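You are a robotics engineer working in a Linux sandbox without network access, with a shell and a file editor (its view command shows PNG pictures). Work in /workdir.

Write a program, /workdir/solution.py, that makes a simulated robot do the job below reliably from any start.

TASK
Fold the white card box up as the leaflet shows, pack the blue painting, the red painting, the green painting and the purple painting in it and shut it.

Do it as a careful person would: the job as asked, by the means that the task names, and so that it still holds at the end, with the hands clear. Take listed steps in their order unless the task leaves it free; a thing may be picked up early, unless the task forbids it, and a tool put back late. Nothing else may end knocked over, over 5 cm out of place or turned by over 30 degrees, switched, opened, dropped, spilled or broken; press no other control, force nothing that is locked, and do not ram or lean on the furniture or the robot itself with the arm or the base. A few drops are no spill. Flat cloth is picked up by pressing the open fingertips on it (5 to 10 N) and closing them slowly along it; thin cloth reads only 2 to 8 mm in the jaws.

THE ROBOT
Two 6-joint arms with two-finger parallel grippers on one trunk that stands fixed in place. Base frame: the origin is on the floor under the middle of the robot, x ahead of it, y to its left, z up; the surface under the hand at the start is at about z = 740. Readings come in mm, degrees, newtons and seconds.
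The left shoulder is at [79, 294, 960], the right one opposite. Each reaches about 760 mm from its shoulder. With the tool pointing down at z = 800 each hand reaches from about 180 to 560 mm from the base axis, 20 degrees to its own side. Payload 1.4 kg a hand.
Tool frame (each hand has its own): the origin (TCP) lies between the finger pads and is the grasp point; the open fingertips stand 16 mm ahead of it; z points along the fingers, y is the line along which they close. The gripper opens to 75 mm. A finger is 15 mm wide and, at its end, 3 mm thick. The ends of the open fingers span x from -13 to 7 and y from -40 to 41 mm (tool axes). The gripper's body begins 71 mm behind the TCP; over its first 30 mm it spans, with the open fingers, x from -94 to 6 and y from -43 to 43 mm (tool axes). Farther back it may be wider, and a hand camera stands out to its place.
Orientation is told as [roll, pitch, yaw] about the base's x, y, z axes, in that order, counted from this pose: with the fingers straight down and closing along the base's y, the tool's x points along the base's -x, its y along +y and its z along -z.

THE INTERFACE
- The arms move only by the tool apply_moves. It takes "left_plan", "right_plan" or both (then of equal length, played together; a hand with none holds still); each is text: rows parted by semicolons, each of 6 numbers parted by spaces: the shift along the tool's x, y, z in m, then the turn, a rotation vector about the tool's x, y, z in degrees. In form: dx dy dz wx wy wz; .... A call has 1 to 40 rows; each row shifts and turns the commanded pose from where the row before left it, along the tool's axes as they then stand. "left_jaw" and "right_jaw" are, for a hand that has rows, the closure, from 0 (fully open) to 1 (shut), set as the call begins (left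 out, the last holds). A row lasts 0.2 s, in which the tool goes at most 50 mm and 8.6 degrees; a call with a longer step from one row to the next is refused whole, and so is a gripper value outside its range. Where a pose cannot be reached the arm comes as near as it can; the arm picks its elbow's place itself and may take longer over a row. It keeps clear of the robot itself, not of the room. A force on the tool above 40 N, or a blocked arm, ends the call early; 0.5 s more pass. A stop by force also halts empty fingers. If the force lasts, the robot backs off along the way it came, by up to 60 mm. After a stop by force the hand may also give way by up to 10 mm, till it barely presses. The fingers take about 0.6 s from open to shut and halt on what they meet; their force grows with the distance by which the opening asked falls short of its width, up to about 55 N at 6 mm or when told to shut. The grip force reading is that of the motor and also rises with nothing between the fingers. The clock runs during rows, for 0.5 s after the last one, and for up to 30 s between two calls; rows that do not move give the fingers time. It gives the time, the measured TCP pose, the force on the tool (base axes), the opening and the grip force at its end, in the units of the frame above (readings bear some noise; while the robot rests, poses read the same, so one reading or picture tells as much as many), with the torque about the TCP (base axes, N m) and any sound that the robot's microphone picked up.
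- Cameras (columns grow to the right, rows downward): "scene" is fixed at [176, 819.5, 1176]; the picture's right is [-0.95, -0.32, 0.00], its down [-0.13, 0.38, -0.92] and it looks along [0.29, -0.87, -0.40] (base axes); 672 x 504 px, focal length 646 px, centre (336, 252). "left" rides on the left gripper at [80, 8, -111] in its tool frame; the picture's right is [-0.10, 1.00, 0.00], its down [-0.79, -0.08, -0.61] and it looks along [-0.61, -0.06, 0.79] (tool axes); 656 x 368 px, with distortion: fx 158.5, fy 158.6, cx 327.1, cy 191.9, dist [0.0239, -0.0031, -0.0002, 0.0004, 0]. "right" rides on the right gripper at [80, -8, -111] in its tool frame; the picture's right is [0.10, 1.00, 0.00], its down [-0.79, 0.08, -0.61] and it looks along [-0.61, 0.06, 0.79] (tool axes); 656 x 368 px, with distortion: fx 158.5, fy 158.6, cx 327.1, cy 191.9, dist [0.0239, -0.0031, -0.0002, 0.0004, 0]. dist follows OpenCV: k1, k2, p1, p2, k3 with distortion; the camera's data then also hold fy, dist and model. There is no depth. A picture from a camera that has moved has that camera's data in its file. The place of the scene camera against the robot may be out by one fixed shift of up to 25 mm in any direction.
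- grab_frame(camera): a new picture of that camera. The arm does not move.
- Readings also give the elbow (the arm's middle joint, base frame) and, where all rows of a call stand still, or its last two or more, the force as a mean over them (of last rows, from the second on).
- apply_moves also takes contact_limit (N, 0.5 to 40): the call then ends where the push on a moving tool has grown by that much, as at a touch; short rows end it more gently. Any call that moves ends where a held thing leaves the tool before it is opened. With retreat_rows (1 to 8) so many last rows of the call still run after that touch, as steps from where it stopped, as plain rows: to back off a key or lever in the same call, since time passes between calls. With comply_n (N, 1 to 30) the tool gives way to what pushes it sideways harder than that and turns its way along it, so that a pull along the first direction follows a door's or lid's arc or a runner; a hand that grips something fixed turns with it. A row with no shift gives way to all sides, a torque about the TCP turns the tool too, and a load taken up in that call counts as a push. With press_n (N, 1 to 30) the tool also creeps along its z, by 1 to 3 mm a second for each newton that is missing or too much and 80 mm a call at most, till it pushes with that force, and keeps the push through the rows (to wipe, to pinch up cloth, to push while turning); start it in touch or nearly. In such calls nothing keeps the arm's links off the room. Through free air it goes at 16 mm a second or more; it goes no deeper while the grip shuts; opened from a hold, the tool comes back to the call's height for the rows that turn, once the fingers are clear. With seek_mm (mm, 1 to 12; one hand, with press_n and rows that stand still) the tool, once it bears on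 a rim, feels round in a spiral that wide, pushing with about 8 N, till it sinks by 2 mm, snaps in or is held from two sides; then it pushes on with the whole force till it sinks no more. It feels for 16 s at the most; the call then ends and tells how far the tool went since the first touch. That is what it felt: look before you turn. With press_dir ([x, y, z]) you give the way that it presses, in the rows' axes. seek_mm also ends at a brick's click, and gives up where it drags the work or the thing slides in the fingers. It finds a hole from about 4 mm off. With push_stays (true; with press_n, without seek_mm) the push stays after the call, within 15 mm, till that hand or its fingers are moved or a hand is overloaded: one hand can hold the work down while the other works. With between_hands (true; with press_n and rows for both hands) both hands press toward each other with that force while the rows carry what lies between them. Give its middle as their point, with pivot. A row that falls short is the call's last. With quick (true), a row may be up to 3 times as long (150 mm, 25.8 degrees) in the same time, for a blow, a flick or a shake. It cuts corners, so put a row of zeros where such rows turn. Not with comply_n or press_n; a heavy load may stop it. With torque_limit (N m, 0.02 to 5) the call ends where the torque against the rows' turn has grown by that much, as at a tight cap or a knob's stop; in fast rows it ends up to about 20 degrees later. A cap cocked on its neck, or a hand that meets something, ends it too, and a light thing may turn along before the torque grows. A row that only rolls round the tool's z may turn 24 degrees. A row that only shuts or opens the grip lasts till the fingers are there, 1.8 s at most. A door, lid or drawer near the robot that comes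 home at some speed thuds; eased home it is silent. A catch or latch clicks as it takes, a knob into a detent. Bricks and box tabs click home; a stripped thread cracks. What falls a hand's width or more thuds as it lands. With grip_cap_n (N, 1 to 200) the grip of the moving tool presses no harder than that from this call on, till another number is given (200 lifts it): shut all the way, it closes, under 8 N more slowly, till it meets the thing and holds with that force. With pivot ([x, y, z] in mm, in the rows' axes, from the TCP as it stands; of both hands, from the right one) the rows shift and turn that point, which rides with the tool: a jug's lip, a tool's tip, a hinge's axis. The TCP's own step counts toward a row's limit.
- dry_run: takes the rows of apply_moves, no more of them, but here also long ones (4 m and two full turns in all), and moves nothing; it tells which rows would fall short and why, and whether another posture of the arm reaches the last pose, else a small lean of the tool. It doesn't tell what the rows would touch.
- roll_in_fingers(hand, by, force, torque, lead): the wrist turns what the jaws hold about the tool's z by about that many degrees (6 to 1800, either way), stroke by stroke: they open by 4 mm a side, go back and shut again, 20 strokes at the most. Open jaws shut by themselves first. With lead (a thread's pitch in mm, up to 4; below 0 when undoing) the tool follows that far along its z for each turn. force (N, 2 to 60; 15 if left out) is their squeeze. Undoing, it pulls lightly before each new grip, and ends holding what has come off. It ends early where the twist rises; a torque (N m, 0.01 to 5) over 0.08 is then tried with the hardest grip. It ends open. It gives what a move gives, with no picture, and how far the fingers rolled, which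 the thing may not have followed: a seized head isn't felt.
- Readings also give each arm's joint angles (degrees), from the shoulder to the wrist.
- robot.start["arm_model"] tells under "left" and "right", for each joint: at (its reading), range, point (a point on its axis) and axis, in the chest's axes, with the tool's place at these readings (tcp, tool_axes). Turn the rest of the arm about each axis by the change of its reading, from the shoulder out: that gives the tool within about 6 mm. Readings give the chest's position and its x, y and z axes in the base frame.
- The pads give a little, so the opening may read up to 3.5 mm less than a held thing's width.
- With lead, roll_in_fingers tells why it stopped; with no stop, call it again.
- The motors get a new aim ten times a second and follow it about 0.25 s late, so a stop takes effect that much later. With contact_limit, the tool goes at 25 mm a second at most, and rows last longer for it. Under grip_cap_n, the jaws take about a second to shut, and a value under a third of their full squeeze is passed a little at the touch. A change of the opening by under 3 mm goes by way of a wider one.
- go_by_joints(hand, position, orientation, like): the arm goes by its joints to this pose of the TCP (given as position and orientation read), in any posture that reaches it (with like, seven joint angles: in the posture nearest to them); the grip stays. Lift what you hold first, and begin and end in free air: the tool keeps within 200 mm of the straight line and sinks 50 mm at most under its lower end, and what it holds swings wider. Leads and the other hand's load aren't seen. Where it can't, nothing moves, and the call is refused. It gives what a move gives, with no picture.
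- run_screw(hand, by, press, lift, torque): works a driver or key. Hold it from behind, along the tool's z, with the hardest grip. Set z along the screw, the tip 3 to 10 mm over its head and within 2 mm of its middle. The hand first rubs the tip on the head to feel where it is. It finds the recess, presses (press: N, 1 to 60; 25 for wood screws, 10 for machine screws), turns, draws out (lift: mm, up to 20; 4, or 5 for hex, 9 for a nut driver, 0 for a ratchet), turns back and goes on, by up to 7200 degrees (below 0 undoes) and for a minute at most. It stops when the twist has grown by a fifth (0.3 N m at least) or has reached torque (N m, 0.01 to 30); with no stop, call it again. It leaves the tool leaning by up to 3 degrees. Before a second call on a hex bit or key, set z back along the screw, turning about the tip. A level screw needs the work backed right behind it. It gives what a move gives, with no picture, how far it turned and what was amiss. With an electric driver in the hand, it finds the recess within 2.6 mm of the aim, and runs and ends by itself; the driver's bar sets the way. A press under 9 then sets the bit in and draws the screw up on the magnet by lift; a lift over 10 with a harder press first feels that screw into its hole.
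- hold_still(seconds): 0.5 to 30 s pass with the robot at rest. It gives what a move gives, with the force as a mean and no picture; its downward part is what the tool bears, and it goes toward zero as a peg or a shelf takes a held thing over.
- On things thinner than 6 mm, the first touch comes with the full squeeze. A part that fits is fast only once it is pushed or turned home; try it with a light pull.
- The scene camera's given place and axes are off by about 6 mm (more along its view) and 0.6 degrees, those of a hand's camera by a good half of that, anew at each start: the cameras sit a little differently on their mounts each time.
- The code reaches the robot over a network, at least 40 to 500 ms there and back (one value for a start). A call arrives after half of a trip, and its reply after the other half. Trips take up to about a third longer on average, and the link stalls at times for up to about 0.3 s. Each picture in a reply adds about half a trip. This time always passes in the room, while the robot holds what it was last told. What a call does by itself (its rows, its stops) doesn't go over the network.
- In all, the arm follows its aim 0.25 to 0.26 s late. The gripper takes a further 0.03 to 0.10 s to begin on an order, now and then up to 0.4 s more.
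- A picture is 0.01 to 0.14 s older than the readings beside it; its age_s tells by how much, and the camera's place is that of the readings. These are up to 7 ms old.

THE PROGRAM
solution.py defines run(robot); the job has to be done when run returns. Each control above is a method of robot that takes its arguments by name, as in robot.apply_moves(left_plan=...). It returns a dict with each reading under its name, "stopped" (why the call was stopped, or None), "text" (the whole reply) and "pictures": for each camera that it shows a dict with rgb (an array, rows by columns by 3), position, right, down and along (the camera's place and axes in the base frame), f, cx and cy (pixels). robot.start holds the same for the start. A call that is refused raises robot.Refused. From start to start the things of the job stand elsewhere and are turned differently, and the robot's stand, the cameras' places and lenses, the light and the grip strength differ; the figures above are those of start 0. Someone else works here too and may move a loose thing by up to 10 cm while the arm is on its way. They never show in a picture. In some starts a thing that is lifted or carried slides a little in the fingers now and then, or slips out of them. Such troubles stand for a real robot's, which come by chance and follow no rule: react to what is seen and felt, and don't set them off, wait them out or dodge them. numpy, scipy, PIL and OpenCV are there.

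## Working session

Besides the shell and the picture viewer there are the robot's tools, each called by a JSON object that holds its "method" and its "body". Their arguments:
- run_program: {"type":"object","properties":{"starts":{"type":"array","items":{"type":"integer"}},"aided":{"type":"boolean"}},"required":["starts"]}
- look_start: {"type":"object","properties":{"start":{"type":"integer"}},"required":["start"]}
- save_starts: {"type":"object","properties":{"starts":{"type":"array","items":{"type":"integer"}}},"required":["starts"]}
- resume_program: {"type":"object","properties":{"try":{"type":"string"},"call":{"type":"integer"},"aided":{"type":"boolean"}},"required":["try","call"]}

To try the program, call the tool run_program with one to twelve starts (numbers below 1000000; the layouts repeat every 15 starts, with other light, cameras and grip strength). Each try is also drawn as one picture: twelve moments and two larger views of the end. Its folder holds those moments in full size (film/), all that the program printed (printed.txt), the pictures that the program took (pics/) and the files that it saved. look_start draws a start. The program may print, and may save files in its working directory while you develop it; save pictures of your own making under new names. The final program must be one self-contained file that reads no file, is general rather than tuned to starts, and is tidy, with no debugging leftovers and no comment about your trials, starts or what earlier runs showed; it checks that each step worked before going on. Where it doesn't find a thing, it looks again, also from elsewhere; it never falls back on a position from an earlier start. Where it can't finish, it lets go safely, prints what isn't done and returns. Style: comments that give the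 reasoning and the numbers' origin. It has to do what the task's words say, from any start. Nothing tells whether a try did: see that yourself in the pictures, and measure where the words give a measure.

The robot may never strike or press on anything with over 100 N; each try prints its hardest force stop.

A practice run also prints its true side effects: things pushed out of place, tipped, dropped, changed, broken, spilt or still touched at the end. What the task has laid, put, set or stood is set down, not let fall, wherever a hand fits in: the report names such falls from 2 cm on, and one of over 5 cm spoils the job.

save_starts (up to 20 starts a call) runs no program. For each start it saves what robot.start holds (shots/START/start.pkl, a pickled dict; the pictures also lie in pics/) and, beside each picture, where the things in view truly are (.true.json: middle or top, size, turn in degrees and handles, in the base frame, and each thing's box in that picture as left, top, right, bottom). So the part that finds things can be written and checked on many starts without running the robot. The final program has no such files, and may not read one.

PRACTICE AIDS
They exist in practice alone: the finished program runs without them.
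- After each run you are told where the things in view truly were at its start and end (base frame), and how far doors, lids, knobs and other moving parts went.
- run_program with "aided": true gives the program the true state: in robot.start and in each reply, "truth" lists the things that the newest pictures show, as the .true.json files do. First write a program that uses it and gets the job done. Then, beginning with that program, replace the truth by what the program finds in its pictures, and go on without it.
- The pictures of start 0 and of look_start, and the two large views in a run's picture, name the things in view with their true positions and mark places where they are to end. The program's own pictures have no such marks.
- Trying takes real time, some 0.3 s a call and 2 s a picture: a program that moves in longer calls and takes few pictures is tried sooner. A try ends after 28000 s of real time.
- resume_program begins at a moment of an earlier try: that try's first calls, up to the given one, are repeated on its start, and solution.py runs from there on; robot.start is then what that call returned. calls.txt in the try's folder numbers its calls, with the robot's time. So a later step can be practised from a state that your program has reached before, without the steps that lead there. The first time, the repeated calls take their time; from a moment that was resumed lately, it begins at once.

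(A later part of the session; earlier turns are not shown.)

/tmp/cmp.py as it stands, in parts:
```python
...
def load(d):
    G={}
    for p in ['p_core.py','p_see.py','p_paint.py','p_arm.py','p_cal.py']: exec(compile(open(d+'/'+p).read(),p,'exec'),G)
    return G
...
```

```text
start 83: the program ran to its end; ended at 1364 s after 710 calls; force stops 1, the hardest at 40 N; side effects: none; picture: runs/086_start83/film.png
truly, at the start (base frame, mm): white card box middle [465.0, 70.0, 741.0], turned -79.0 degrees; blue painting middle [616.0, 289.0, 748.0], turned 116.0 degrees; white card box inside top [467.0, 70.0, 743.0], turned -79.0 degrees; red painting middle [475.0, -248.0, 748.0], turned 107.0 degrees; green painting middle [414.0, 404.0, 748.0], turned 158.0 degrees; purple painting middle [424.0, -136.0, 748.0], turned -13.0 degrees; white card box right front ear middle [396.0, -59.0, 741.0], turned to -0.0 degrees (shut 90.0, open 0.0); white card box left front ear middle [352.0, 162.0, 741.0], turned to -0.0 degrees (shut 90.0, open 0.0); white card box inner wall middle [328.0, 42.0, 741.0], turned to 0.0 degrees (shut 90.0, open 0.0); white card box wall top middle [352.0, 47.0, 741.0], turned to -0.0 degrees (shut 90.0, open 0.0); white card box left side middle [443.0, 181.0, 741.0], turned to 0.0 degrees (shut 90.0, open 0.0); white card box front wall middle [376.0, 52.0, 741.0], turned to -0.0 degrees (shut 90.0, open 0.0); white card box right side middle [487.0, -41.0, 741.0], turned to 0.0 degrees (shut 90.0, open 0.0); white card box left back ear middle [532.0, 198.0, 741.0], turned to 0.0 degrees (shut 90.0, open 0.0); white card box right back ear middle [575.0, -24.0, 741.0], turned to 0.0 degrees (shut 90.0, open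 0.0); white card box back wall middle [554.0, 87.0, 741.0], turned to -0.0 degrees (shut 90.0, open 0.0)
truly, at the end (base frame, mm): white card box middle [415.0, -44.0, 741.0], turned -1.0 degrees; white card box inside top [415.0, -42.0, 743.0], turned -1.0 degrees; yellow divider middle [373.0, -525.0, 785.0], turned -90.0 degrees; red divider middle [415.0, -525.0, 785.0], turned -90.0 degrees; blue divider middle [455.0, -525.0, 785.0], turned -90.0 degrees; divider rack middle [456.0, -525.0, 751.0], turned -90.0 degrees; red divider middle [497.0, -525.0, 785.0], turned -90.0 degrees; yellow divider middle [539.0, -525.0, 785.0], turned -90.0 degrees; gold roller middle [376.0, 629.0, 761.0], turned 37.0 degrees; white card box left front ear middle [349.0, -109.0, 763.0], turned to 89.5 degrees (shut 90.0, open 0.0); white card box wall top middle [414.0, -110.0, 784.0], turned to 91.4 degrees (shut 90.0, open 0.0); white card box front wall middle [414.0, -114.0, 763.0], turned to 89.3 degrees (shut 90.0, open 0.0); white card box inner wall middle [414.0, -106.0, 763.0], turned to 87.6 degrees (shut 90.0, open 0.0); silver roller middle [441.0, 640.0, 761.0], turned 8.0 degrees; roller rest middle [446.0, 640.0, 746.0], turned -90.0 degrees; hand wheel middle [514.0, 640.0, 769.0], turned 180.0 degrees
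truly, parts that move: white card box right front ear turns from 90 (shut) to 0 (open) degrees: -0 at the start, -45.8 to 162.8 on the way, 89.5 at the end; white card box left front ear turns from 90 (shut) to 0 (open) degrees: -0 at the start, -59.8 to 162.2 on the way, 89.5 at the end; white card box inner wall turns from 90 (shut) to 0 (open) degrees: 0 at the start, 0 to 109.7 on the way, 87.6 at the end; white card box wall top turns from 90 (shut) to 0 (open) degrees: -0 at the start, -0.4 to 98.4 on the way, 91.4 at the end; white card box left side turns from 90 (shut) to 0 (open) degrees: 0 at the start, 0 to 155.9 on the way, 89.4 at the end; white card box front wall turns from 90 (shut) to 0 (open) degrees: -0 at the start, -2 to 90.6 on the way, 89.3 at the end; white card box right side turns from 90 (shut) to 0 (open) degrees: 0 at the start, 0 to 151.5 on the way, 89.3 at the end; white card box left back ear turns from 90 (shut) to 0 (open) degrees: 0 at the start, -59.7 to 165.7 on the way, 89.4 at the end
Trying again, as stopped in row 4 (left hand): the force on the tool passed its limit at 40 N (the readings are from after the stop); the commanded pose is now the measured one.
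Trying again, as the red painting is not in the fingers.
The box is folded, packed and shut.

start 84: the program ran to its end; ended at 1507 s after 670 calls; force stops 0; side effects: none; picture: runs/086_start84/film.png
truly, at the start (base frame, mm): white card box middle [470.0, -21.0, 741.0], turned -124.0 degrees; blue painting middle [395.0, 325.0, 748.0], turned -26.0 degrees; white card box inside top [471.0, -22.0, 743.0], turned -124.0 degrees; red painting middle [350.0, -296.0, 748.0], turned -84.0 degrees; green painting middle [451.0, 218.0, 748.0], turned 0.0 degrees; purple painting middle [579.0, -347.0, 748.0], turned -142.0 degrees; white card box right side middle [406.0, -114.0, 741.0], turned to 0.0 degrees (shut 90.0, open 0.0); white card box right front ear middle [330.0, -62.0, 741.0], turned to -0.0 degrees (shut 90.0, open 0.0); white card box right back ear middle [481.0, -165.0, 741.0], turned to 0.0 degrees (shut 90.0, open 0.0); white card box inner wall middle [354.0, 58.0, 741.0], turned to 0.0 degrees (shut 90.0, open 0.0); white card box wall top middle [374.0, 44.0, 741.0], turned to -0.0 degrees (shut 90.0, open 0.0); white card box front wall middle [395.0, 30.0, 741.0], turned to -0.0 degrees (shut 90.0, open 0.0); white card box right lid wing middle [559.0, -207.0, 741.0], turned to 0.0 degrees (shut 90.0, open 0.0); white card box back wall middle [545.0, -72.0, 741.0], turned to -0.0 degrees (shut 90.0, open 0.0); white card box left front ear middle [457.0, 125.0, 741.0], turned to -0.0 degrees (shut 90.0, open 0.0); white card box lid middle [615.0, -120.0, 741.0], turned to -0.0 degrees (shut 90.0, open 0.0)
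truly, at the end (base frame, mm): white card box inside top [401.0, -40.0, 743.0], turned -1.0 degrees; gold roller middle [426.0, 529.0, 761.0], turned 37.0 degrees; silver roller middle [491.0, 540.0, 761.0], turned 8.0 degrees; yellow divider middle [423.0, -625.0, 785.0], turned -90.0 degrees; white card box left front ear middle [336.0, -107.0, 763.0], turned to 89.5 degrees (shut 90.0, open 0.0); white card box wall top middle [400.0, -108.0, 785.0], turned to 89.6 degrees (shut 90.0, open 0.0); roller rest middle [496.0, 540.0, 746.0], turned -90.0 degrees; white card box front wall middle [400.0, -111.0, 763.0], turned to 89.3 degrees (shut 90.0, open 0.0); white card box inner wall middle [400.0, -104.0, 763.0], turned to 89.4 degrees (shut 90.0, open 0.0); red divider middle [465.0, -625.0, 785.0], turned -90.0 degrees; hand wheel middle [564.0, 540.0, 769.0], turned 180.0 degrees; blue divider middle [505.0, -625.0, 785.0], turned -90.0 degrees; white card box left side middle [310.0, -40.0, 763.0], turned to 89.7 degrees (shut 90.0, open 0.0); divider rack middle [506.0, -625.0, 751.0], turned -90.0 degrees; white card box left lid wing middle [317.0, -35.0, 765.0], turned to 98.7 degrees (shut 90.0, open 0.0); white card box lid middle [401.0, -35.0, 781.0], turned to 95.4 degrees (shut 90.0, open 0.0)
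truly, parts that move: white card box right side turns from 90 (shut) to 0 (open) degrees: 0 at the start, -0.1 to 148 on the way, 89 at the end; white card box right front ear turns from 90 (shut) to 0 (open) degrees: -0 at the start, -32.3 to 163.4 on the way, 89.5 at the end; white card box right back ear turns from 90 (shut) to 0 (open) degrees: 0 at the start, -32.3 to 165.4 on the way, 89.8 at the end; white card box inner wall turns from 90 (shut) to 0 (open) degrees: 0 at the start, -0.6 to 109.8 on the way, 89.4 at the end; white card box wall top turns from 90 (shut) to 0 (open) degrees: -0 at the start, -1 to 98.5 on the way, 89.6 at the end; white card box front wall turns from 90 (shut) to 0 (open) degrees: -0 at the start, -2.1 to 90.7 on the way, 89.3 at the end; white card box right lid wing turns from 90 (shut) to 0 (open) degrees: 0 at the start, -0.1 to 172 on the way, 98.2 at the end; white card box back wall turns from 90 (shut) to 0 (open) degrees: -0 at the start, -2.3 to 90.6 on the way, 87.3 at the end
The box is folded, packed and shut.

start 85: the program ran to its end; ended at 1188 s after 667 calls; force stops 0; side effects: none; picture: runs/086_start85/film.png
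truly, at the start (base frame, mm): white card box middle [409.0, -18.0, 741.0], turned -79.0 degrees; blue painting middle [331.0, 164.0, 748.0], turned 169.0 degrees; white card box inside top [410.0, -17.0, 743.0], turned -79.0 degrees; red painting middle [345.0, -243.0, 748.0], turned -155.0 degrees; green painting middle [403.0, 275.0, 748.0], turned -48.0 degrees; purple painting middle [489.0, -228.0, 748.0], turned 155.0 degrees; white card box left front ear middle [296.0, 76.0, 741.0], turned to -0.0 degrees (shut 90.0, open 0.0); white card box left side middle [387.0, 93.0, 741.0], turned to 0.0 degrees (shut 90.0, open 0.0); white card box front wall middle [320.0, -35.0, 741.0], turned to -0.0 degrees (shut 90.0, open 0.0); white card box wall top middle [295.0, -39.0, 741.0], turned to -0.0 degrees (shut 90.0, open 0.0); white card box inner wall middle [271.0, -44.0, 741.0], turned to -0.0 degrees (shut 90.0, open 0.0); white card box left back ear middle [476.0, 110.0, 741.0], turned to 0.0 degrees (shut 90.0, open 0.0); yellow divider middle [373.0, -575.0, 785.0], turned -90.0 degrees; white card box back wall middle [498.0, -1.0, 741.0], turned to -0.0 degrees (shut 90.0, open 0.0); red divider middle [415.0, -575.0, 785.0], turned -90.0 degrees; white card box left lid wing middle [565.0, 117.0, 741.0], turned to 0.0 degrees (shut 90.0, open 0.0)
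truly, at the end (base frame, mm): white card box middle [417.0, -47.0, 741.0], turned -2.0 degrees; white card box inside top [417.0, -45.0, 743.0], turned -2.0 degrees; yellow divider middle [373.0, -575.0, 785.0], turned -90.0 degrees; red divider middle [415.0, -575.0, 785.0], turned -90.0 degrees; gold roller middle [376.0, 579.0, 761.0], turned 37.0 degrees; blue divider middle [455.0, -575.0, 785.0], turned -90.0 degrees; divider rack middle [456.0, -575.0, 751.0], turned -90.0 degrees; silver roller middle [441.0, 590.0, 761.0], turned 8.0 degrees; red divider middle [497.0, -575.0, 785.0], turned -90.0 degrees; roller rest middle [446.0, 590.0, 746.0], turned -90.0 degrees; white card box left front ear middle [351.0, -111.0, 763.0], turned to 89.5 degrees (shut 90.0, open 0.0); white card box wall top middle [415.0, -113.0, 785.0], turned to 89.4 degrees (shut 90.0, open 0.0); white card box front wall middle [415.0, -116.0, 763.0], turned to 89.3 degrees (shut 90.0, open 0.0); yellow divider middle [539.0, -575.0, 785.0], turned -90.0 degrees; white card box inner wall middle [415.0, -109.0, 763.0], turned to 89.7 degrees (shut 90.0, open 0.0); hand wheel middle [514.0, 590.0, 769.0], turned 180.0 degrees
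truly, parts that move: white card box left front ear turns from 90 (shut) to 0 (open) degrees: -0 at the start, -56.5 to 163.2 on the way, 89.5 at the end; white card box left side turns from 90 (shut) to 0 (open) degrees: 0 at the start, -0.1 to 154.6 on the way, 89.1 at the end; white card box front wall turns from 90 (shut) to 0 (open) degrees: -0 at the start, -1.2 to 90.2 on the way, 89.3 at the end; white card box wall top turns from 90 (shut) to 0 (open) degrees: -0 at the start, -0.4 to 97.4 on the way, 89.4 at the end; white card box inner wall turns from 90 (shut) to 0 (open) degrees: -0 at the start, -0.2 to 109.9 on the way, 89.7 at the end; white card box left back ear turns from 90 (shut) to 0 (open) degrees: 0 at the start, -56.5 to 165.6 on the way, 89.6 at the end; white card box back wall turns from 90 (shut) to 0 (open) degrees: -0 at the start, -2.7 to 90.7 on the way, 87.3 at the end; white card box left lid wing turns from 90 (shut) to 0 (open) degrees: 0 at the start, -0.1 to 172 on the way, 96.4 at the end
The box is folded, packed and shut.

start 86: the program ran to its end; ended at 1208 s after 653 calls; force stops 0; side effects: none; picture: runs/086_start86/film.png
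truly, at the start (base frame, mm): white card box middle [419.0, 59.0, 741.0], turned -93.0 degrees; blue painting middle [480.0, 423.0, 748.0], turned 13.0 degrees; white card box inside top [421.0, 59.0, 743.0], turned -93.0 degrees; red painting middle [381.0, -156.0, 748.0], turned -24.0 degrees; green painting middle [660.0, 245.0, 748.0], turned 160.0 degrees; purple painting middle [558.0, -181.0, 748.0], turned 65.0 degrees; yellow divider middle [373.0, -525.0, 785.0], turned -90.0 degrees; red divider middle [415.0, -525.0, 785.0], turned -90.0 degrees; blue divider middle [455.0, -525.0, 785.0], turned -90.0 degrees; red divider middle [497.0, -525.0, 785.0], turned -90.0 degrees; divider rack middle [456.0, -525.0, 751.0], turned -90.0 degrees; yellow divider middle [539.0, -525.0, 785.0], turned -90.0 degrees; white card box left front ear middle [332.0, 176.0, 741.0], turned to -0.0 degrees (shut 90.0, open 0.0); white card box inner wall middle [279.0, 66.0, 741.0], turned to 0.0 degrees (shut 90.0, open 0.0); white card box wall top middle [304.0, 64.0, 741.0], turned to -0.0 degrees (shut 90.0, open 0.0); white card box front wall middle [329.0, 63.0, 741.0], turned to -0.0 degrees (shut 90.0, open 0.0)
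truly, at the end (base frame, mm): white card box middle [406.0, -43.0, 741.0], turned -1.0 degrees; white card box inside top [406.0, -41.0, 743.0], turned -1.0 degrees; yellow divider middle [373.0, -525.0, 785.0], turned -90.0 degrees; red divider middle [415.0, -525.0, 785.0], turned -90.0 degrees; blue divider middle [455.0, -525.0, 785.0], turned -90.0 degrees; divider rack middle [456.0, -525.0, 751.0], turned -90.0 degrees; red divider middle [497.0, -525.0, 785.0], turned -90.0 degrees; gold roller middle [376.0, 629.0, 761.0], turned 37.0 degrees; white card box left front ear middle [341.0, -108.0, 763.0], turned to 89.5 degrees (shut 90.0, open 0.0); yellow divider middle [539.0, -525.0, 785.0], turned -90.0 degrees; white card box wall top middle [405.0, -109.0, 785.0], turned to 87.8 degrees (shut 90.0, open 0.0); white card box front wall middle [405.0, -113.0, 763.0], turned to 89.3 degrees (shut 90.0, open 0.0); white card box inner wall middle [405.0, -105.0, 764.0], turned to 91.4 degrees (shut 90.0, open 0.0); silver roller middle [441.0, 640.0, 761.0], turned 8.0 degrees; roller rest middle [446.0, 640.0, 746.0], turned -90.0 degrees; white card box left side middle [315.0, -42.0, 763.0], turned to 89.6 degrees (shut 90.0, open 0.0)
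truly, parts that move: white card box left front ear turns from 90 (shut) to 0 (open) degrees: -0 at the start, -49.6 to 163.4 on the way, 89.5 at the end; white card box inner wall turns from 90 (shut) to 0 (open) degrees: 0 at the start, -0.3 to 109.7 on the way, 91.4 at the end; white card box wall top turns from 90 (shut) to 0 (open) degrees: -0 at the start, -0.5 to 98.8 on the way, 87.8 at the end; white card box front wall turns from 90 (shut) to 0 (open) degrees: -0 at the start, -1.1 to 90.9 on the way, 89.3 at the end; white card box left side turns from 90 (shut) to 0 (open) degrees: 0 at the start, 0 to 152.8 on the way, 89.6 at the end; white card box back wall turns from 90 (shut) to 0 (open) degrees: -0 at the start, -2.8 to 90.6 on the way, 87.7 at the end; white card box right side turns from 90 (shut) to 0 (open) degrees: 0 at the start, 0 to 150.8 on the way, 88.9 at the end; white card box left back ear turns from 90 (shut) to 0 (open) degrees: 0 at the start, -49.6 to 166 on the way, 89.4 at the end
Trying again, as the blue painting is not in the fingers.
The box is folded, packed and shut.

start 87: the program ran to its end; ended at 1495 s after 688 calls; force stops 0; side effects: none; picture: runs/086_start87/film.png
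truly, at the start (base frame, mm): white card box middle [409.0, -47.0, 741.0], turned -87.0 degrees; blue painting middle [384.0, 156.0, 748.0], turned -102.0 degrees; white card box inside top [411.0, -47.0, 743.0], turned -87.0 degrees; red painting middle [397.0, -256.0, 748.0], turned -43.0 degrees; green painting middle [569.0, 176.0, 748.0], turned 149.0 degrees; purple painting middle [515.0, -259.0, 748.0], turned -26.0 degrees; white card box left front ear middle [310.0, 61.0, 741.0], turned to -0.0 degrees (shut 90.0, open 0.0); white card box right front ear middle [322.0, -165.0, 741.0], turned to -0.0 degrees (shut 90.0, open 0.0); white card box right side middle [415.0, -160.0, 741.0], turned to 0.0 degrees (shut 90.0, open 0.0); white card box left side middle [403.0, 66.0, 741.0], turned to 0.0 degrees (shut 90.0, open 0.0); white card box right back ear middle [505.0, -155.0, 741.0], turned to 0.0 degrees (shut 90.0, open 0.0); white card box front wall middle [318.0, -52.0, 741.0], turned to -0.0 degrees (shut 90.0, open 0.0); white card box wall top middle [293.0, -53.0, 741.0], turned to -0.0 degrees (shut 90.0, open 0.0); white card box inner wall middle [269.0, -54.0, 741.0], turned to 0.0 degrees (shut 90.0, open 0.0); white card box left back ear middle [493.0, 70.0, 741.0], turned to 0.0 degrees (shut 90.0, open 0.0); white card box back wall middle [499.0, -42.0, 741.0], turned to -0.0 degrees (shut 90.0, open 0.0)
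truly, at the end (base frame, mm): white card box middle [422.0, -45.0, 741.0], turned -1.0 degrees; white card box inside top [422.0, -44.0, 743.0], turned -1.0 degrees; gold roller middle [376.0, 529.0, 761.0], turned 37.0 degrees; silver roller middle [441.0, 540.0, 761.0], turned 8.0 degrees; roller rest middle [446.0, 540.0, 746.0], turned -90.0 degrees; yellow divider middle [373.0, -625.0, 785.0], turned -90.0 degrees; red divider middle [415.0, -625.0, 785.0], turned -90.0 degrees; hand wheel middle [514.0, 540.0, 769.0], turned 180.0 degrees; white card box left front ear middle [357.0, -110.0, 763.0], turned to 89.5 degrees (shut 90.0, open 0.0); blue divider middle [455.0, -625.0, 785.0], turned -90.0 degrees; white card box wall top middle [421.0, -112.0, 785.0], turned to 90.2 degrees (shut 90.0, open 0.0); white card box front wall middle [421.0, -115.0, 763.0], turned to 89.3 degrees (shut 90.0, open 0.0); white card box inner wall middle [421.0, -108.0, 763.0], turned to 88.9 degrees (shut 90.0, open 0.0); divider rack middle [456.0, -625.0, 751.0], turned -90.0 degrees; red divider middle [497.0, -625.0, 785.0], turned -90.0 degrees; yellow divider middle [539.0, -625.0, 785.0], turned -90.0 degrees
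truly, parts that move: white card box left front ear turns from 90 (shut) to 0 (open) degrees: -0 at the start, -29.5 to 163 on the way, 89.5 at the end; white card box right front ear turns from 90 (shut) to 0 (open) degrees: -0 at the start, -41.1 to 163.2 on the way, 89.5 at the end; white card box right side turns from 90 (shut) to 0 (open) degrees: 0 at the start, -0.1 to 150.4 on the way, 89.1 at the end; white card box left side turns from 90 (shut) to 0 (open) degrees: 0 at the start, -0.1 to 147.2 on the way, 89.1 at the end; white card box right back ear turns from 90 (shut) to 0 (open) degrees: 0 at the start, -41 to 165.2 on the way, 89.9 at the end; white card box front wall turns from 90 (shut) to 0 (open) degrees: -0 at the start, -2.1 to 90.9 on the way, 89.3 at the end; white card box wall top turns from 90 (shut) to 0 (open) degrees: -0 at the start, -0.4 to 98.9 on the way, 90.2 at the end; white card box inner wall turns from 90 (shut) to 0 (open) degrees: 0 at the start, 0 to 109.8 on the way, 88.9 at the end
Trying again, as the red painting is not in the fingers.
The box is folded, packed and shut.

start 88: the program ran to its end; ended at 1315 s after 672 calls; force stops 0; side effects: none; picture: runs/086_start88/film.png
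truly, at the start (base frame, mm): white card box middle [405.0, -11.0, 741.0], turned -105.0 degrees; blue painting middle [413.0, 195.0, 748.0], turned -118.0 degrees; white card box inside top [407.0, -11.0, 743.0], turned -105.0 degrees; red painting middle [397.0, -276.0, 748.0], turned 41.0 degrees; green painting middle [638.0, 208.0, 748.0], turned 61.0 degrees; purple painting middle [588.0, -276.0, 748.0], turned 140.0 degrees; white card box left front ear middle [345.0, 122.0, 741.0], turned to -0.0 degrees (shut 90.0, open 0.0); white card box right front ear middle [287.0, -96.0, 741.0], turned to -0.0 degrees (shut 90.0, open 0.0); white card box wall top middle [294.0, 19.0, 741.0], turned to -0.0 degrees (shut 90.0, open 0.0); white card box inner wall middle [270.0, 25.0, 741.0], turned to 0.0 degrees (shut 90.0, open 0.0); white card box front wall middle [318.0, 12.0, 741.0], turned to -0.0 degrees (shut 90.0, open 0.0); white card box right side middle [376.0, -120.0, 741.0], turned to 0.0 degrees (shut 90.0, open 0.0); white card box left side middle [435.0, 98.0, 741.0], turned to 0.0 degrees (shut 90.0, open 0.0); white card box right back ear middle [463.0, -143.0, 741.0], turned to 0.0 degrees (shut 90.0, open 0.0); white card box left back ear middle [522.0, 75.0, 741.0], turned to 0.0 degrees (shut 90.0, open 0.0); white card box back wall middle [493.0, -34.0, 741.0], turned to -0.0 degrees (shut 90.0, open 0.0)
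truly, at the end (base frame, mm): white card box middle [407.0, -46.0, 741.0], turned -1.0 degrees; white card box inside top [407.0, -45.0, 743.0], turned -1.0 degrees; gold roller middle [326.0, 529.0, 761.0], turned 37.0 degrees; silver roller middle [391.0, 540.0, 761.0], turned 8.0 degrees; roller rest middle [396.0, 540.0, 746.0], turned -90.0 degrees; hand wheel middle [464.0, 540.0, 769.0], turned 180.0 degrees; yellow divider middle [323.0, -625.0, 785.0], turned -90.0 degrees; red divider middle [365.0, -625.0, 785.0], turned -90.0 degrees; blue divider middle [405.0, -625.0, 785.0], turned -90.0 degrees; white card box left front ear middle [341.0, -111.0, 763.0], turned to 89.5 degrees (shut 90.0, open 0.0); red divider middle [447.0, -625.0, 785.0], turned -90.0 degrees; divider rack middle [406.0, -625.0, 751.0], turned -90.0 degrees; white card box wall top middle [405.0, -112.0, 785.0], turned to 88.1 degrees (shut 90.0, open 0.0); white card box front wall middle [405.0, -116.0, 763.0], turned to 89.3 degrees (shut 90.0, open 0.0); white card box inner wall middle [405.0, -109.0, 764.0], turned to 91.0 degrees (shut 90.0, open 0.0); yellow divider middle [489.0, -625.0, 785.0], turned -90.0 degrees
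truly, parts that move: white card box left front ear turns from 90 (shut) to 0 (open) degrees: -0 at the start, -40.3 to 162.7 on the way, 89.5 at the end; white card box right front ear turns from 90 (shut) to 0 (open) degrees: -0 at the start, -43.8 to 163.7 on the way, 89.5 at the end; white card box wall top turns from 90 (shut) to 0 (open) degrees: -0 at the start, -0.8 to 98.8 on the way, 88.1 at the end; white card box inner wall turns from 90 (shut) to 0 (open) degrees: 0 at the start, -0.5 to 110.5 on the way, 91 at the end; white card box front wall turns from 90 (shut) to 0 (open) degrees: -0 at the start, -0.9 to 91 on the way, 89.3 at the end; white card box right side turns from 90 (shut) to 0 (open) degrees: 0 at the start, -0.1 to 151.1 on the way, 88.9 at the end; white card box left side turns from 90 (shut) to 0 (open) degrees: 0 at the start, -0.1 to 150.1 on the way, 89 at the end; white card box right back ear turns from 90 (shut) to 0 (open) degrees: 0 at the start, -43.8 to 165.1 on the way, 89.5 at the end
Trying again, as the purple painting is not in the fingers.
The box is folded, packed and shut.
```

```bash
cd /workdir; ls runs/086_start77 runs/086_start77/film; ls runs/086_start77/pics | wc -l; ls runs/086_start77/pics | tail -12
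```

```text
runs/086_start77:
calls.txt
film
film.png
pics
printed.txt
solution.py

runs/086_start77/film:
00_0s.png
01_47s.png
02_102s.png
03_151s.png
04_239s.png
05_331s.png
06_509s.png
07_719s.png
08_889s.png
09_1044s.png
10_1285s.png
11_1486s.png
340
705_left.json
705_left.png
706_right.json
706_right.png
708_left.json
708_left.png
709_right.json
709_right.png
734_left.json
734_left.png
735_right.json
735_right.png
```

View /workdir/runs/086_start83/film.png

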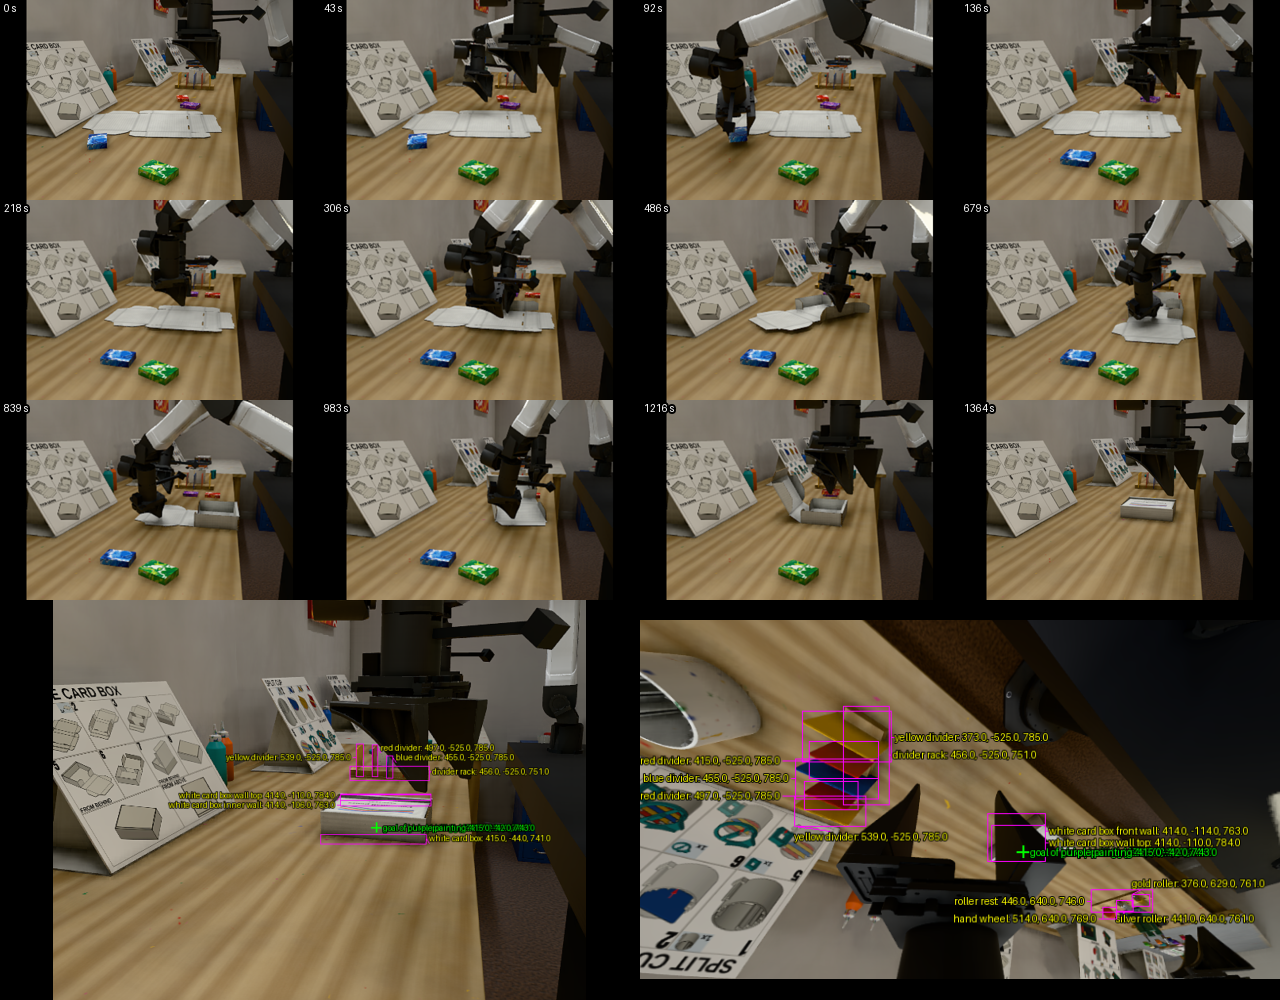

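```bash
cd /workdir; cat > /tmp/ends.py <<'E'
import glob, sys
from PIL import Image, ImageDraw
run=sys.argv[1]
ds=sorted(glob.glob(f'/workdir/runs/{run}_start*'), key=lambda d:int(d.split('start')[-1]))
W,H=400,300
S=Image.new('RGB',(W*4,H*3))
for i,d in enumerate(ds):
    f=sorted(glob.glob(d+'/film/*.png'))[-1]
    im=Image.open(f).convert('RGB')
    w,h=im.size
    im=im.crop((int(w*.38),int(h*.33),int(w*.88),int(h*.83))).resize((W,H),Image.LANCZOS)
    ImageDraw.Draw(im).text((4,4),d.split('_')[-1],fill=(255,255,0))
    S.paste(im,(i%4*W,i//4*H))
S.save('/tmp/a.png')
E
python3 /tmp/ends.py 086; for k in 77 83; do ls runs/086_start$k/pics | grep png | tail -12 | tr '\n' ' '; echo; done; tail -60 runs/086_start83/calls.txt | cut -c1-110
```

```text
683_right.png 694_right.png 695_left.png 696_right.png 698_left.png 699_right.png 705_left.png 706_right.png 708_left.png 709_right.png 734_left.png 735_right.png 
713_right.png 729_right.png 730_left.png 731_right.png 733_left.png 734_right.png 740_left.png 741_right.png 743_left.png 744_right.png 769_left.png 770_right.png 
651 1252.1 s grab_frame
652 1252.4 s grab_frame
653 1258.7 s apply_moves
654 1258.8 s grab_frame
655 1260.5 s apply_moves
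656 1261.5 s apply_moves
657 1262.3 s apply_moves
658 1263.2 s apply_moves
659 1264.2 s apply_moves
660 1265.7 s apply_moves
661 1268.5 s apply_moves
662 1269.8 s apply_moves
663 1272.4 s apply_moves
664 1273.7 s apply_moves
665 1276.8 s apply_moves
666 1278.9 s apply_moves
667 1280.0 s apply_moves
668 1281.7 s apply_moves
669 1281.9 s grab_frame
670 1282.2 s grab_frame
671 1282.6 s grab_frame
672 1287.0 s apply_moves
673 1287.2 s grab_frame
674 1287.7 s grab_frame
675 1291.1 s apply_moves
676 1294.6 s apply_moves
677 1301.5 s apply_moves
678 1302.6 s apply_moves
679 1304.5 s apply_moves
680 1304.6 s grab_frame
681 1305.0 s grab_frame
682 1310.4 s apply_moves
683 1310.6 s grab_frame
684 1310.9 s grab_frame
685 1316.3 s apply_moves
686 1319.1 s apply_moves
687 1321.4 s apply_moves
688 1323.8 s apply_moves
689 1325.1 s apply_moves
690 1326.6 s apply_moves
691 1327.9 s apply_moves
692 1329.0 s apply_moves
693 1331.9 s apply_moves
694 1334.1 s apply_moves
695 1335.4 s apply_moves
696 1336.9 s apply_moves
697 1338.6 s apply_moves
698 1340.1 s apply_moves
699 1341.6 s apply_moves
700 1342.7 s apply_moves
701 1344.0 s apply_moves
702 1345.4 s apply_moves
703 1346.5 s apply_moves
704 1349.8 s apply_moves
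705 1350.9 s apply_moves
706 1352.8 s apply_moves
707 1356.7 s apply_moves
708 1356.9 s grab_frame
709 1357.2 s grab_frame
710 1363.6 s apply_moves
```

View /tmp/a.png

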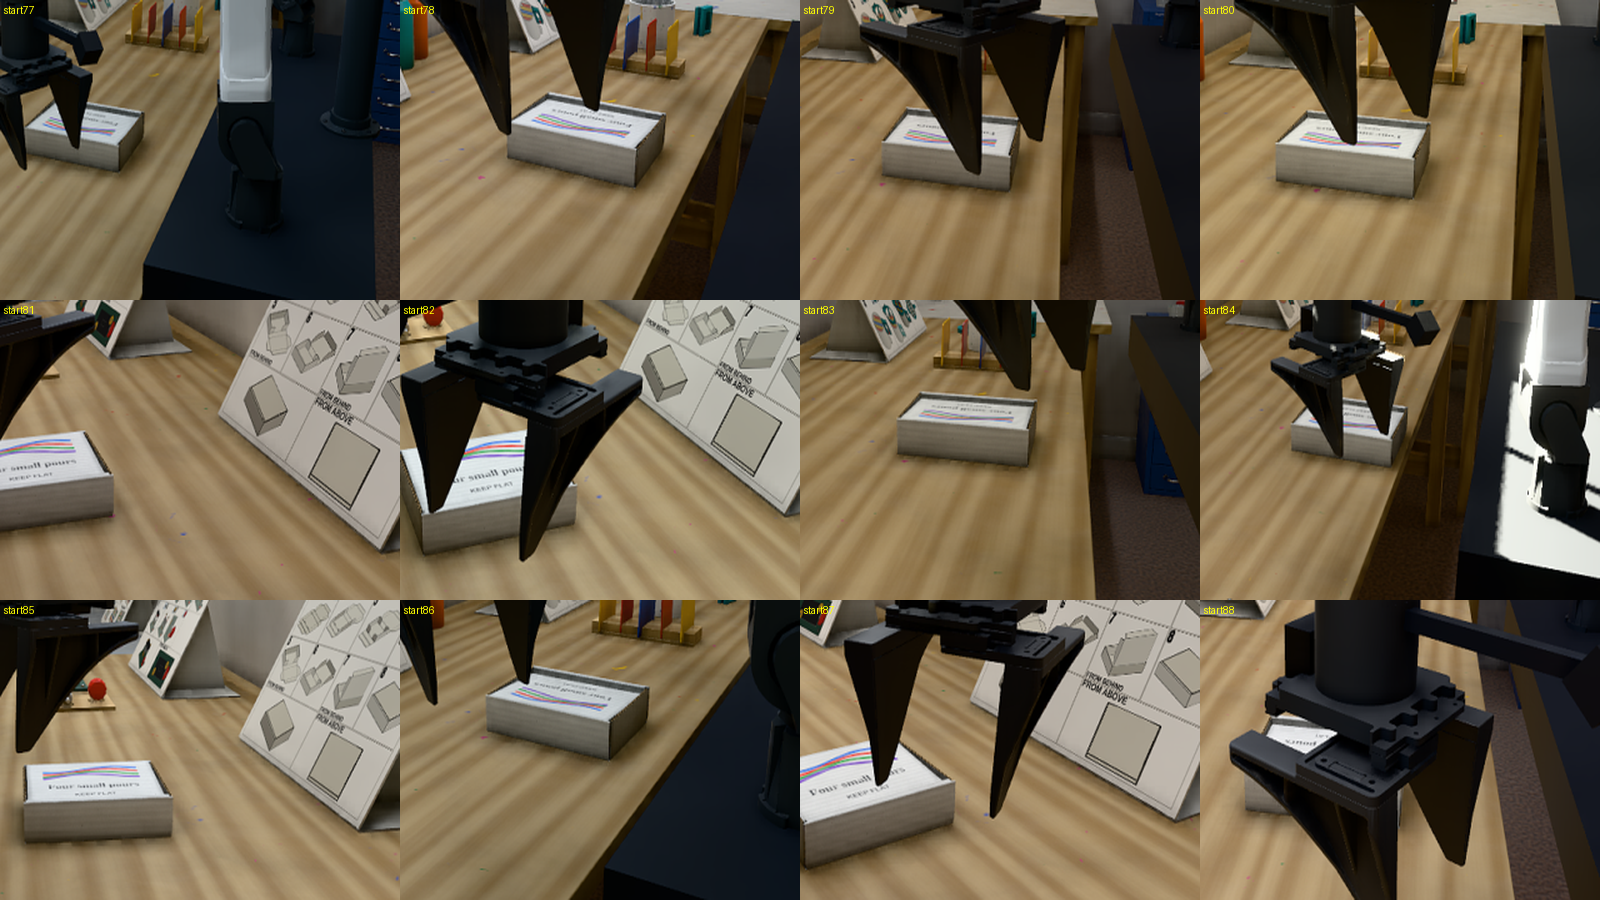

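```bash
cd /workdir; cat > /tmp/inside.py <<'E'
import glob, sys, json
import numpy as np
from PIL import Image, ImageDraw
run=sys.argv[1]
ds=sorted(glob.glob(f'/workdir/runs/{run}_start*'), key=lambda d:int(d.split('start')[-1]))
W,H=260,200
S=Image.new('RGB',(W*6,H*6))
def crop(f,p):
    j=json.load(open(f.replace('.png','.json')))
    d=np.array(p)-j['position']
    u=j['cx']+j['f']*d@np.array(j['right'])/(d@np.array(j['along'])); v=j['cy']+j['f']*d@np.array(j['down'])/(d@np.array(j['along']))
    return Image.open(f).convert('RGB').crop((int(u-91),int(v-70),int(u+91),int(v+70))).resize((W,H),Image.LANCZOS)
for i,d in enumerate(ds):
    fs=sorted(glob.glob(d+'/pics/*.png'), key=lambda f:int(f.split('/')[-1].split('_')[0]))
    for k,f in enumerate((fs[-6],fs[-3],fs[-1])):
        im=crop(f,[408,-42,770])
        ImageDraw.Draw(im).text((4,4),d.split('_')[-1]+' '+f.split('/')[-1],fill=(255,255,0))
        S.paste(im,((i%2*3+k)*W,i//2*H))
S.save('/tmp/a.png')
E
python3 /tmp/inside.py 086
```

```text
(no output)
```

View /tmp/a.png

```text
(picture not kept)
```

```bash
cd /workdir/dev; sed -n '/^class Packer/,$p' p_bench.py; cat /tmp/cam.py; cat /tmp/c.py
```

```text
class Packer(Bench):
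    """The handling of the paintings, which are gripped across their width."""

    def grasp(self, P, target):
        """The hand, and its poses for taking a painting from P and leaving it at the target; it leans only if it has to."""
        hand, lid = 'left' if P[1, 3] + target[1, 3] > 0 else 'right', self.standing(names=COVER)

        def best_way_round(T, pitch, roll):
            # The lowest corner of a fingertip stays 3 mm above what the painting lies on.
            height = 3 + 6 * np.sin(np.radians(abs(pitch))) + 25 * np.sin(np.radians(abs(roll)))
            ways = [T @ tool([0, 0, height], flip, pitch, roll) for flip in (0, 180)]
            return max(((min(self.rig[hand].room(shifted(G, h * Z)) for h in (0, 50)), G) for G in ways), key=lambda way: way[0])

        def option(pitch, roll):
            (a, G), (b, end) = (best_way_round(T, pitch, roll) for T in (P, target))
            clear = min(hand_room(shifted(T, h * Z), 62, lid) for T in (G, end) for h in (0, 50))
            return min(a, b, 6) + 0.3 * min(clear, 18) - 0.08 * abs(pitch) - 0.5 * abs(roll), G, end
        options = (option(pitch, roll) for pitch in range(-30, 41, 5) for roll in range(-12, 13, 4))
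        return (hand, *max(options, key=lambda way: way[0])[1:])

    def sight(self, hand, colour, P, within):
        """Looks for a painting near P, and notes its pose the same way round as P. Right at P, less proof will do."""
        quality, seen = find_painting(self.rig.look(hand), colour, P[2, 3], P[:2, 3], (within, within))
        if seen is None or quality < (0.12 if gone(P, seen, 0) < 12 else 0.33):
            raise Trouble('the %s painting is not where it was' % colour)
        self.paintings[colour] = seen if abs(wrap(yaw_of(seen) - yaw_of(P))) < 90 else slid(seen, (0, 0, 180))
        return self.paintings[colour]

    def draw_near(self, hand, colour, P):
        """Slides a painting that lies too far out for a level grip toward the arm, under shut fingertips that lean outward."""
        top, way, lean = PAINTING[2] * Z, 80 * X, 40
        s = station(self.rig[hand], flat_pose(*P[:2, 3], heading(arm_base(hand) - P[:3, 3])), 0, [(top + 55 * Z, lean)])
        self.travel({hand: s.pose(top + 55 * Z, lean), other(hand): PARK[other(hand)]}, {hand: 0})
        if gone(P, self.sight(hand, colour, P, 150), 0) > 10:
            raise Moved
        del self.paintings[colour]
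        self.rig.move({hand: [s.at(top + 4 * Z, lean), s.at(top, lean, -6 * Z)]}, mm=6)
        self.rig.move({hand: s.at(top + way, lean, 2.5 * X - 6 * Z)}, mm=6, rest=1)
        self.rig.move({hand: [s.at(top + way, lean), s.at(top + way + 55 * Z, lean)]})
        self.sight(hand, colour, shifted(P, s.frame[:3, :3] @ way), 150)

    def shift_painting(self, colour, target):
        """Takes a painting to the target. It counts as lost from when the hand sets out until it is seen again."""
        P = self.seek(colour)
        del self.paintings[colour]
        hand, G, end = self.grasp(P, target)
        if P[0, 3] > 550 and min(self.rig[hand].room(shifted(G, h * Z)) for h in (0, 55)) < 0:
            self.draw_near(hand, colour, P)
            return
        boxed = P[2, 3] > TABLE + 1
        self.travel({hand: shifted(G, 55 * Z), other(hand): PARK[other(hand)]}, {hand: 62 if boxed else 72})
        seen = self.sight(hand, colour, P, 150)
        if gone(P, seen, 40) > 20:
            raise Moved
        G = seen @ inv(P) @ G
        self.rig.move({hand: shifted(G, 20 * Z)})
        self.rig.settle(hand, 1.5)
        self.rig.move({hand: G}, mm=6)
        del self.paintings[colour]

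        # As it may slip, it flies just high enough to pass the other paintings, and rises only to cross the tray's 45 mm wall.
        low, high = (shifted(G, Z * (TABLE + height - P[2, 3])) for height in (27, 53))
        beside, above = (shifted(end, Z * (TABLE + height - target[2, 3])) for height in (27, 53))
        if boxed:
            way = [high, above]
        elif target[2, 3] < TABLE + 1:
            way = [low, beside]
        else:
            x, x_from = (ap(inv(self.B), T[:3, 3])[0] for T in (target, P))
            out = self.B[:3, 0] * (150 * np.sign(x_from) - x)
            way = [low, shifted(beside, out), shifted(above, out), above]
        try:
            self.rig.grip(hand, G, 25, PAINTING[1])
            for go, T in zip((self.rig.move, self.rig.fly, self.rig.move, self.rig.move), way):
                self.check_grip(hand, colour)
                go({hand: T})
            self.check_grip(hand, colour)
            self.set_down(hand, end)
        except Trouble:
            # A painting that is still held is put back, so that opening the hand won't drop it.
            if self.has_painting(hand):
                self.rig.fly({hand: way[0]}, over=high[2, 3])
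                self.set_down(hand, G)
            raise
        self.sight(hand, colour, target, 70)

    def has_painting(self, hand):
        """The pads give, so the opening reads about 3 mm less than a held thing's width."""
        return abs(self.rig[hand].width + 3 - PAINTING[1]) < 5

    def check_grip(self, hand, colour):
        if not self.has_painting(hand):
            raise Trouble('the %s painting is not in the fingers' % colour)

    def set_down(self, hand, G):
        """Lowers the held thing until it bears, and opens no wider than the tray allows."""
        self.rig.move({hand: [shifted(G, 4 * Z), (G, -2 * Z)]}, mm=6)
        self.rig.move({hand: G}, {hand: 60}, rest=1, grip_cap_n=200)
        self.rig.move({hand: shifted(G, 55 * Z)}, mm=12)
import sys,glob,json,numpy as np
d=sys.argv[1]; a,b=int(sys.argv[2]),int(sys.argv[3])
for f in sorted(glob.glob('/workdir/runs/%s/pics/*.json'%d),key=lambda f:int(f.split('/')[-1].split('_')[0])):
    n=int(f.split('/')[-1].split('_')[0])
    if a<=n<=b and 'true' not in f:
        j=json.load(open(f)); R=np.array([j['right'],j['down'],j['along']]).T
        s=1 if 'left' in f else -1
        C=np.array([[-0.10*s,1,0],[-0.79,-0.08*s,-0.61],[-0.61,-0.06*s,0.79]]).T
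        T=R@np.linalg.inv(C); p=np.array(j['position'])-T@[80,8*s,-111]+16*T[:,2]
        print(f.split('/')[-1][:-5],np.round(p),'z',np.round(T[:,2],2),'x',np.round(T[:,0],2))
# c.py cols scale dir n n n ... : program pictures by number
import sys,glob,cv2,numpy as np
cols,sc,d=int(sys.argv[1]),float(sys.argv[2]),sys.argv[3]; ims=[]
for n in sys.argv[4:]:
    f=glob.glob('/workdir/runs/%s/pics/%03d_*.png'%(d,int(n)))[0]
    im=cv2.resize(cv2.imread(f),None,fx=sc,fy=sc,interpolation=cv2.INTER_CUBIC); cv2.putText(im,f.split('/')[-1][:-4],(5,18),0,0.6,(0,255,255),2); ims.append(im)
ims+=[ims[0]*0]*(-len(ims)%cols)
cv2.imwrite('/tmp/a.png',np.vstack([np.hstack(ims[i:i+cols]) for i in range(0,len(ims),cols)]))
```

```bash
cd /workdir; for k in 77 81 83 86 87 88; do echo == $k; grep -v "s apply_moves$\|s grab_frame$" runs/086_start$k/calls.txt | cut -c1-170 | head -30; done; ls runs/086_start82/pics | grep png | tail -14 | tr '\n' ' '
```

```text
== 77
366 822.1 s go_by_joints
367 823.3 s go_by_joints
517 1137.2 s go_by_joints
518 1138.4 s go_by_joints
== 81
97 192.0 s go_by_joints
98 193.2 s go_by_joints
376 848.0 s go_by_joints
377 849.2 s go_by_joints
== 83
378 751.6 s go_by_joints
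379 752.5 s go_by_joints
526 1025.8 s go_by_joints
527 1026.7 s go_by_joints
== 86
343 652.5 s go_by_joints
344 653.4 s go_by_joints
== 87
== 88
707_left.png 708_right.png 710_left.png 711_right.png 717_left.png 718_right.png 720_left.png 721_right.png 723_left.png 724_right.png 749_left.png 750_right.png 752_left.png 753_right.png 
```

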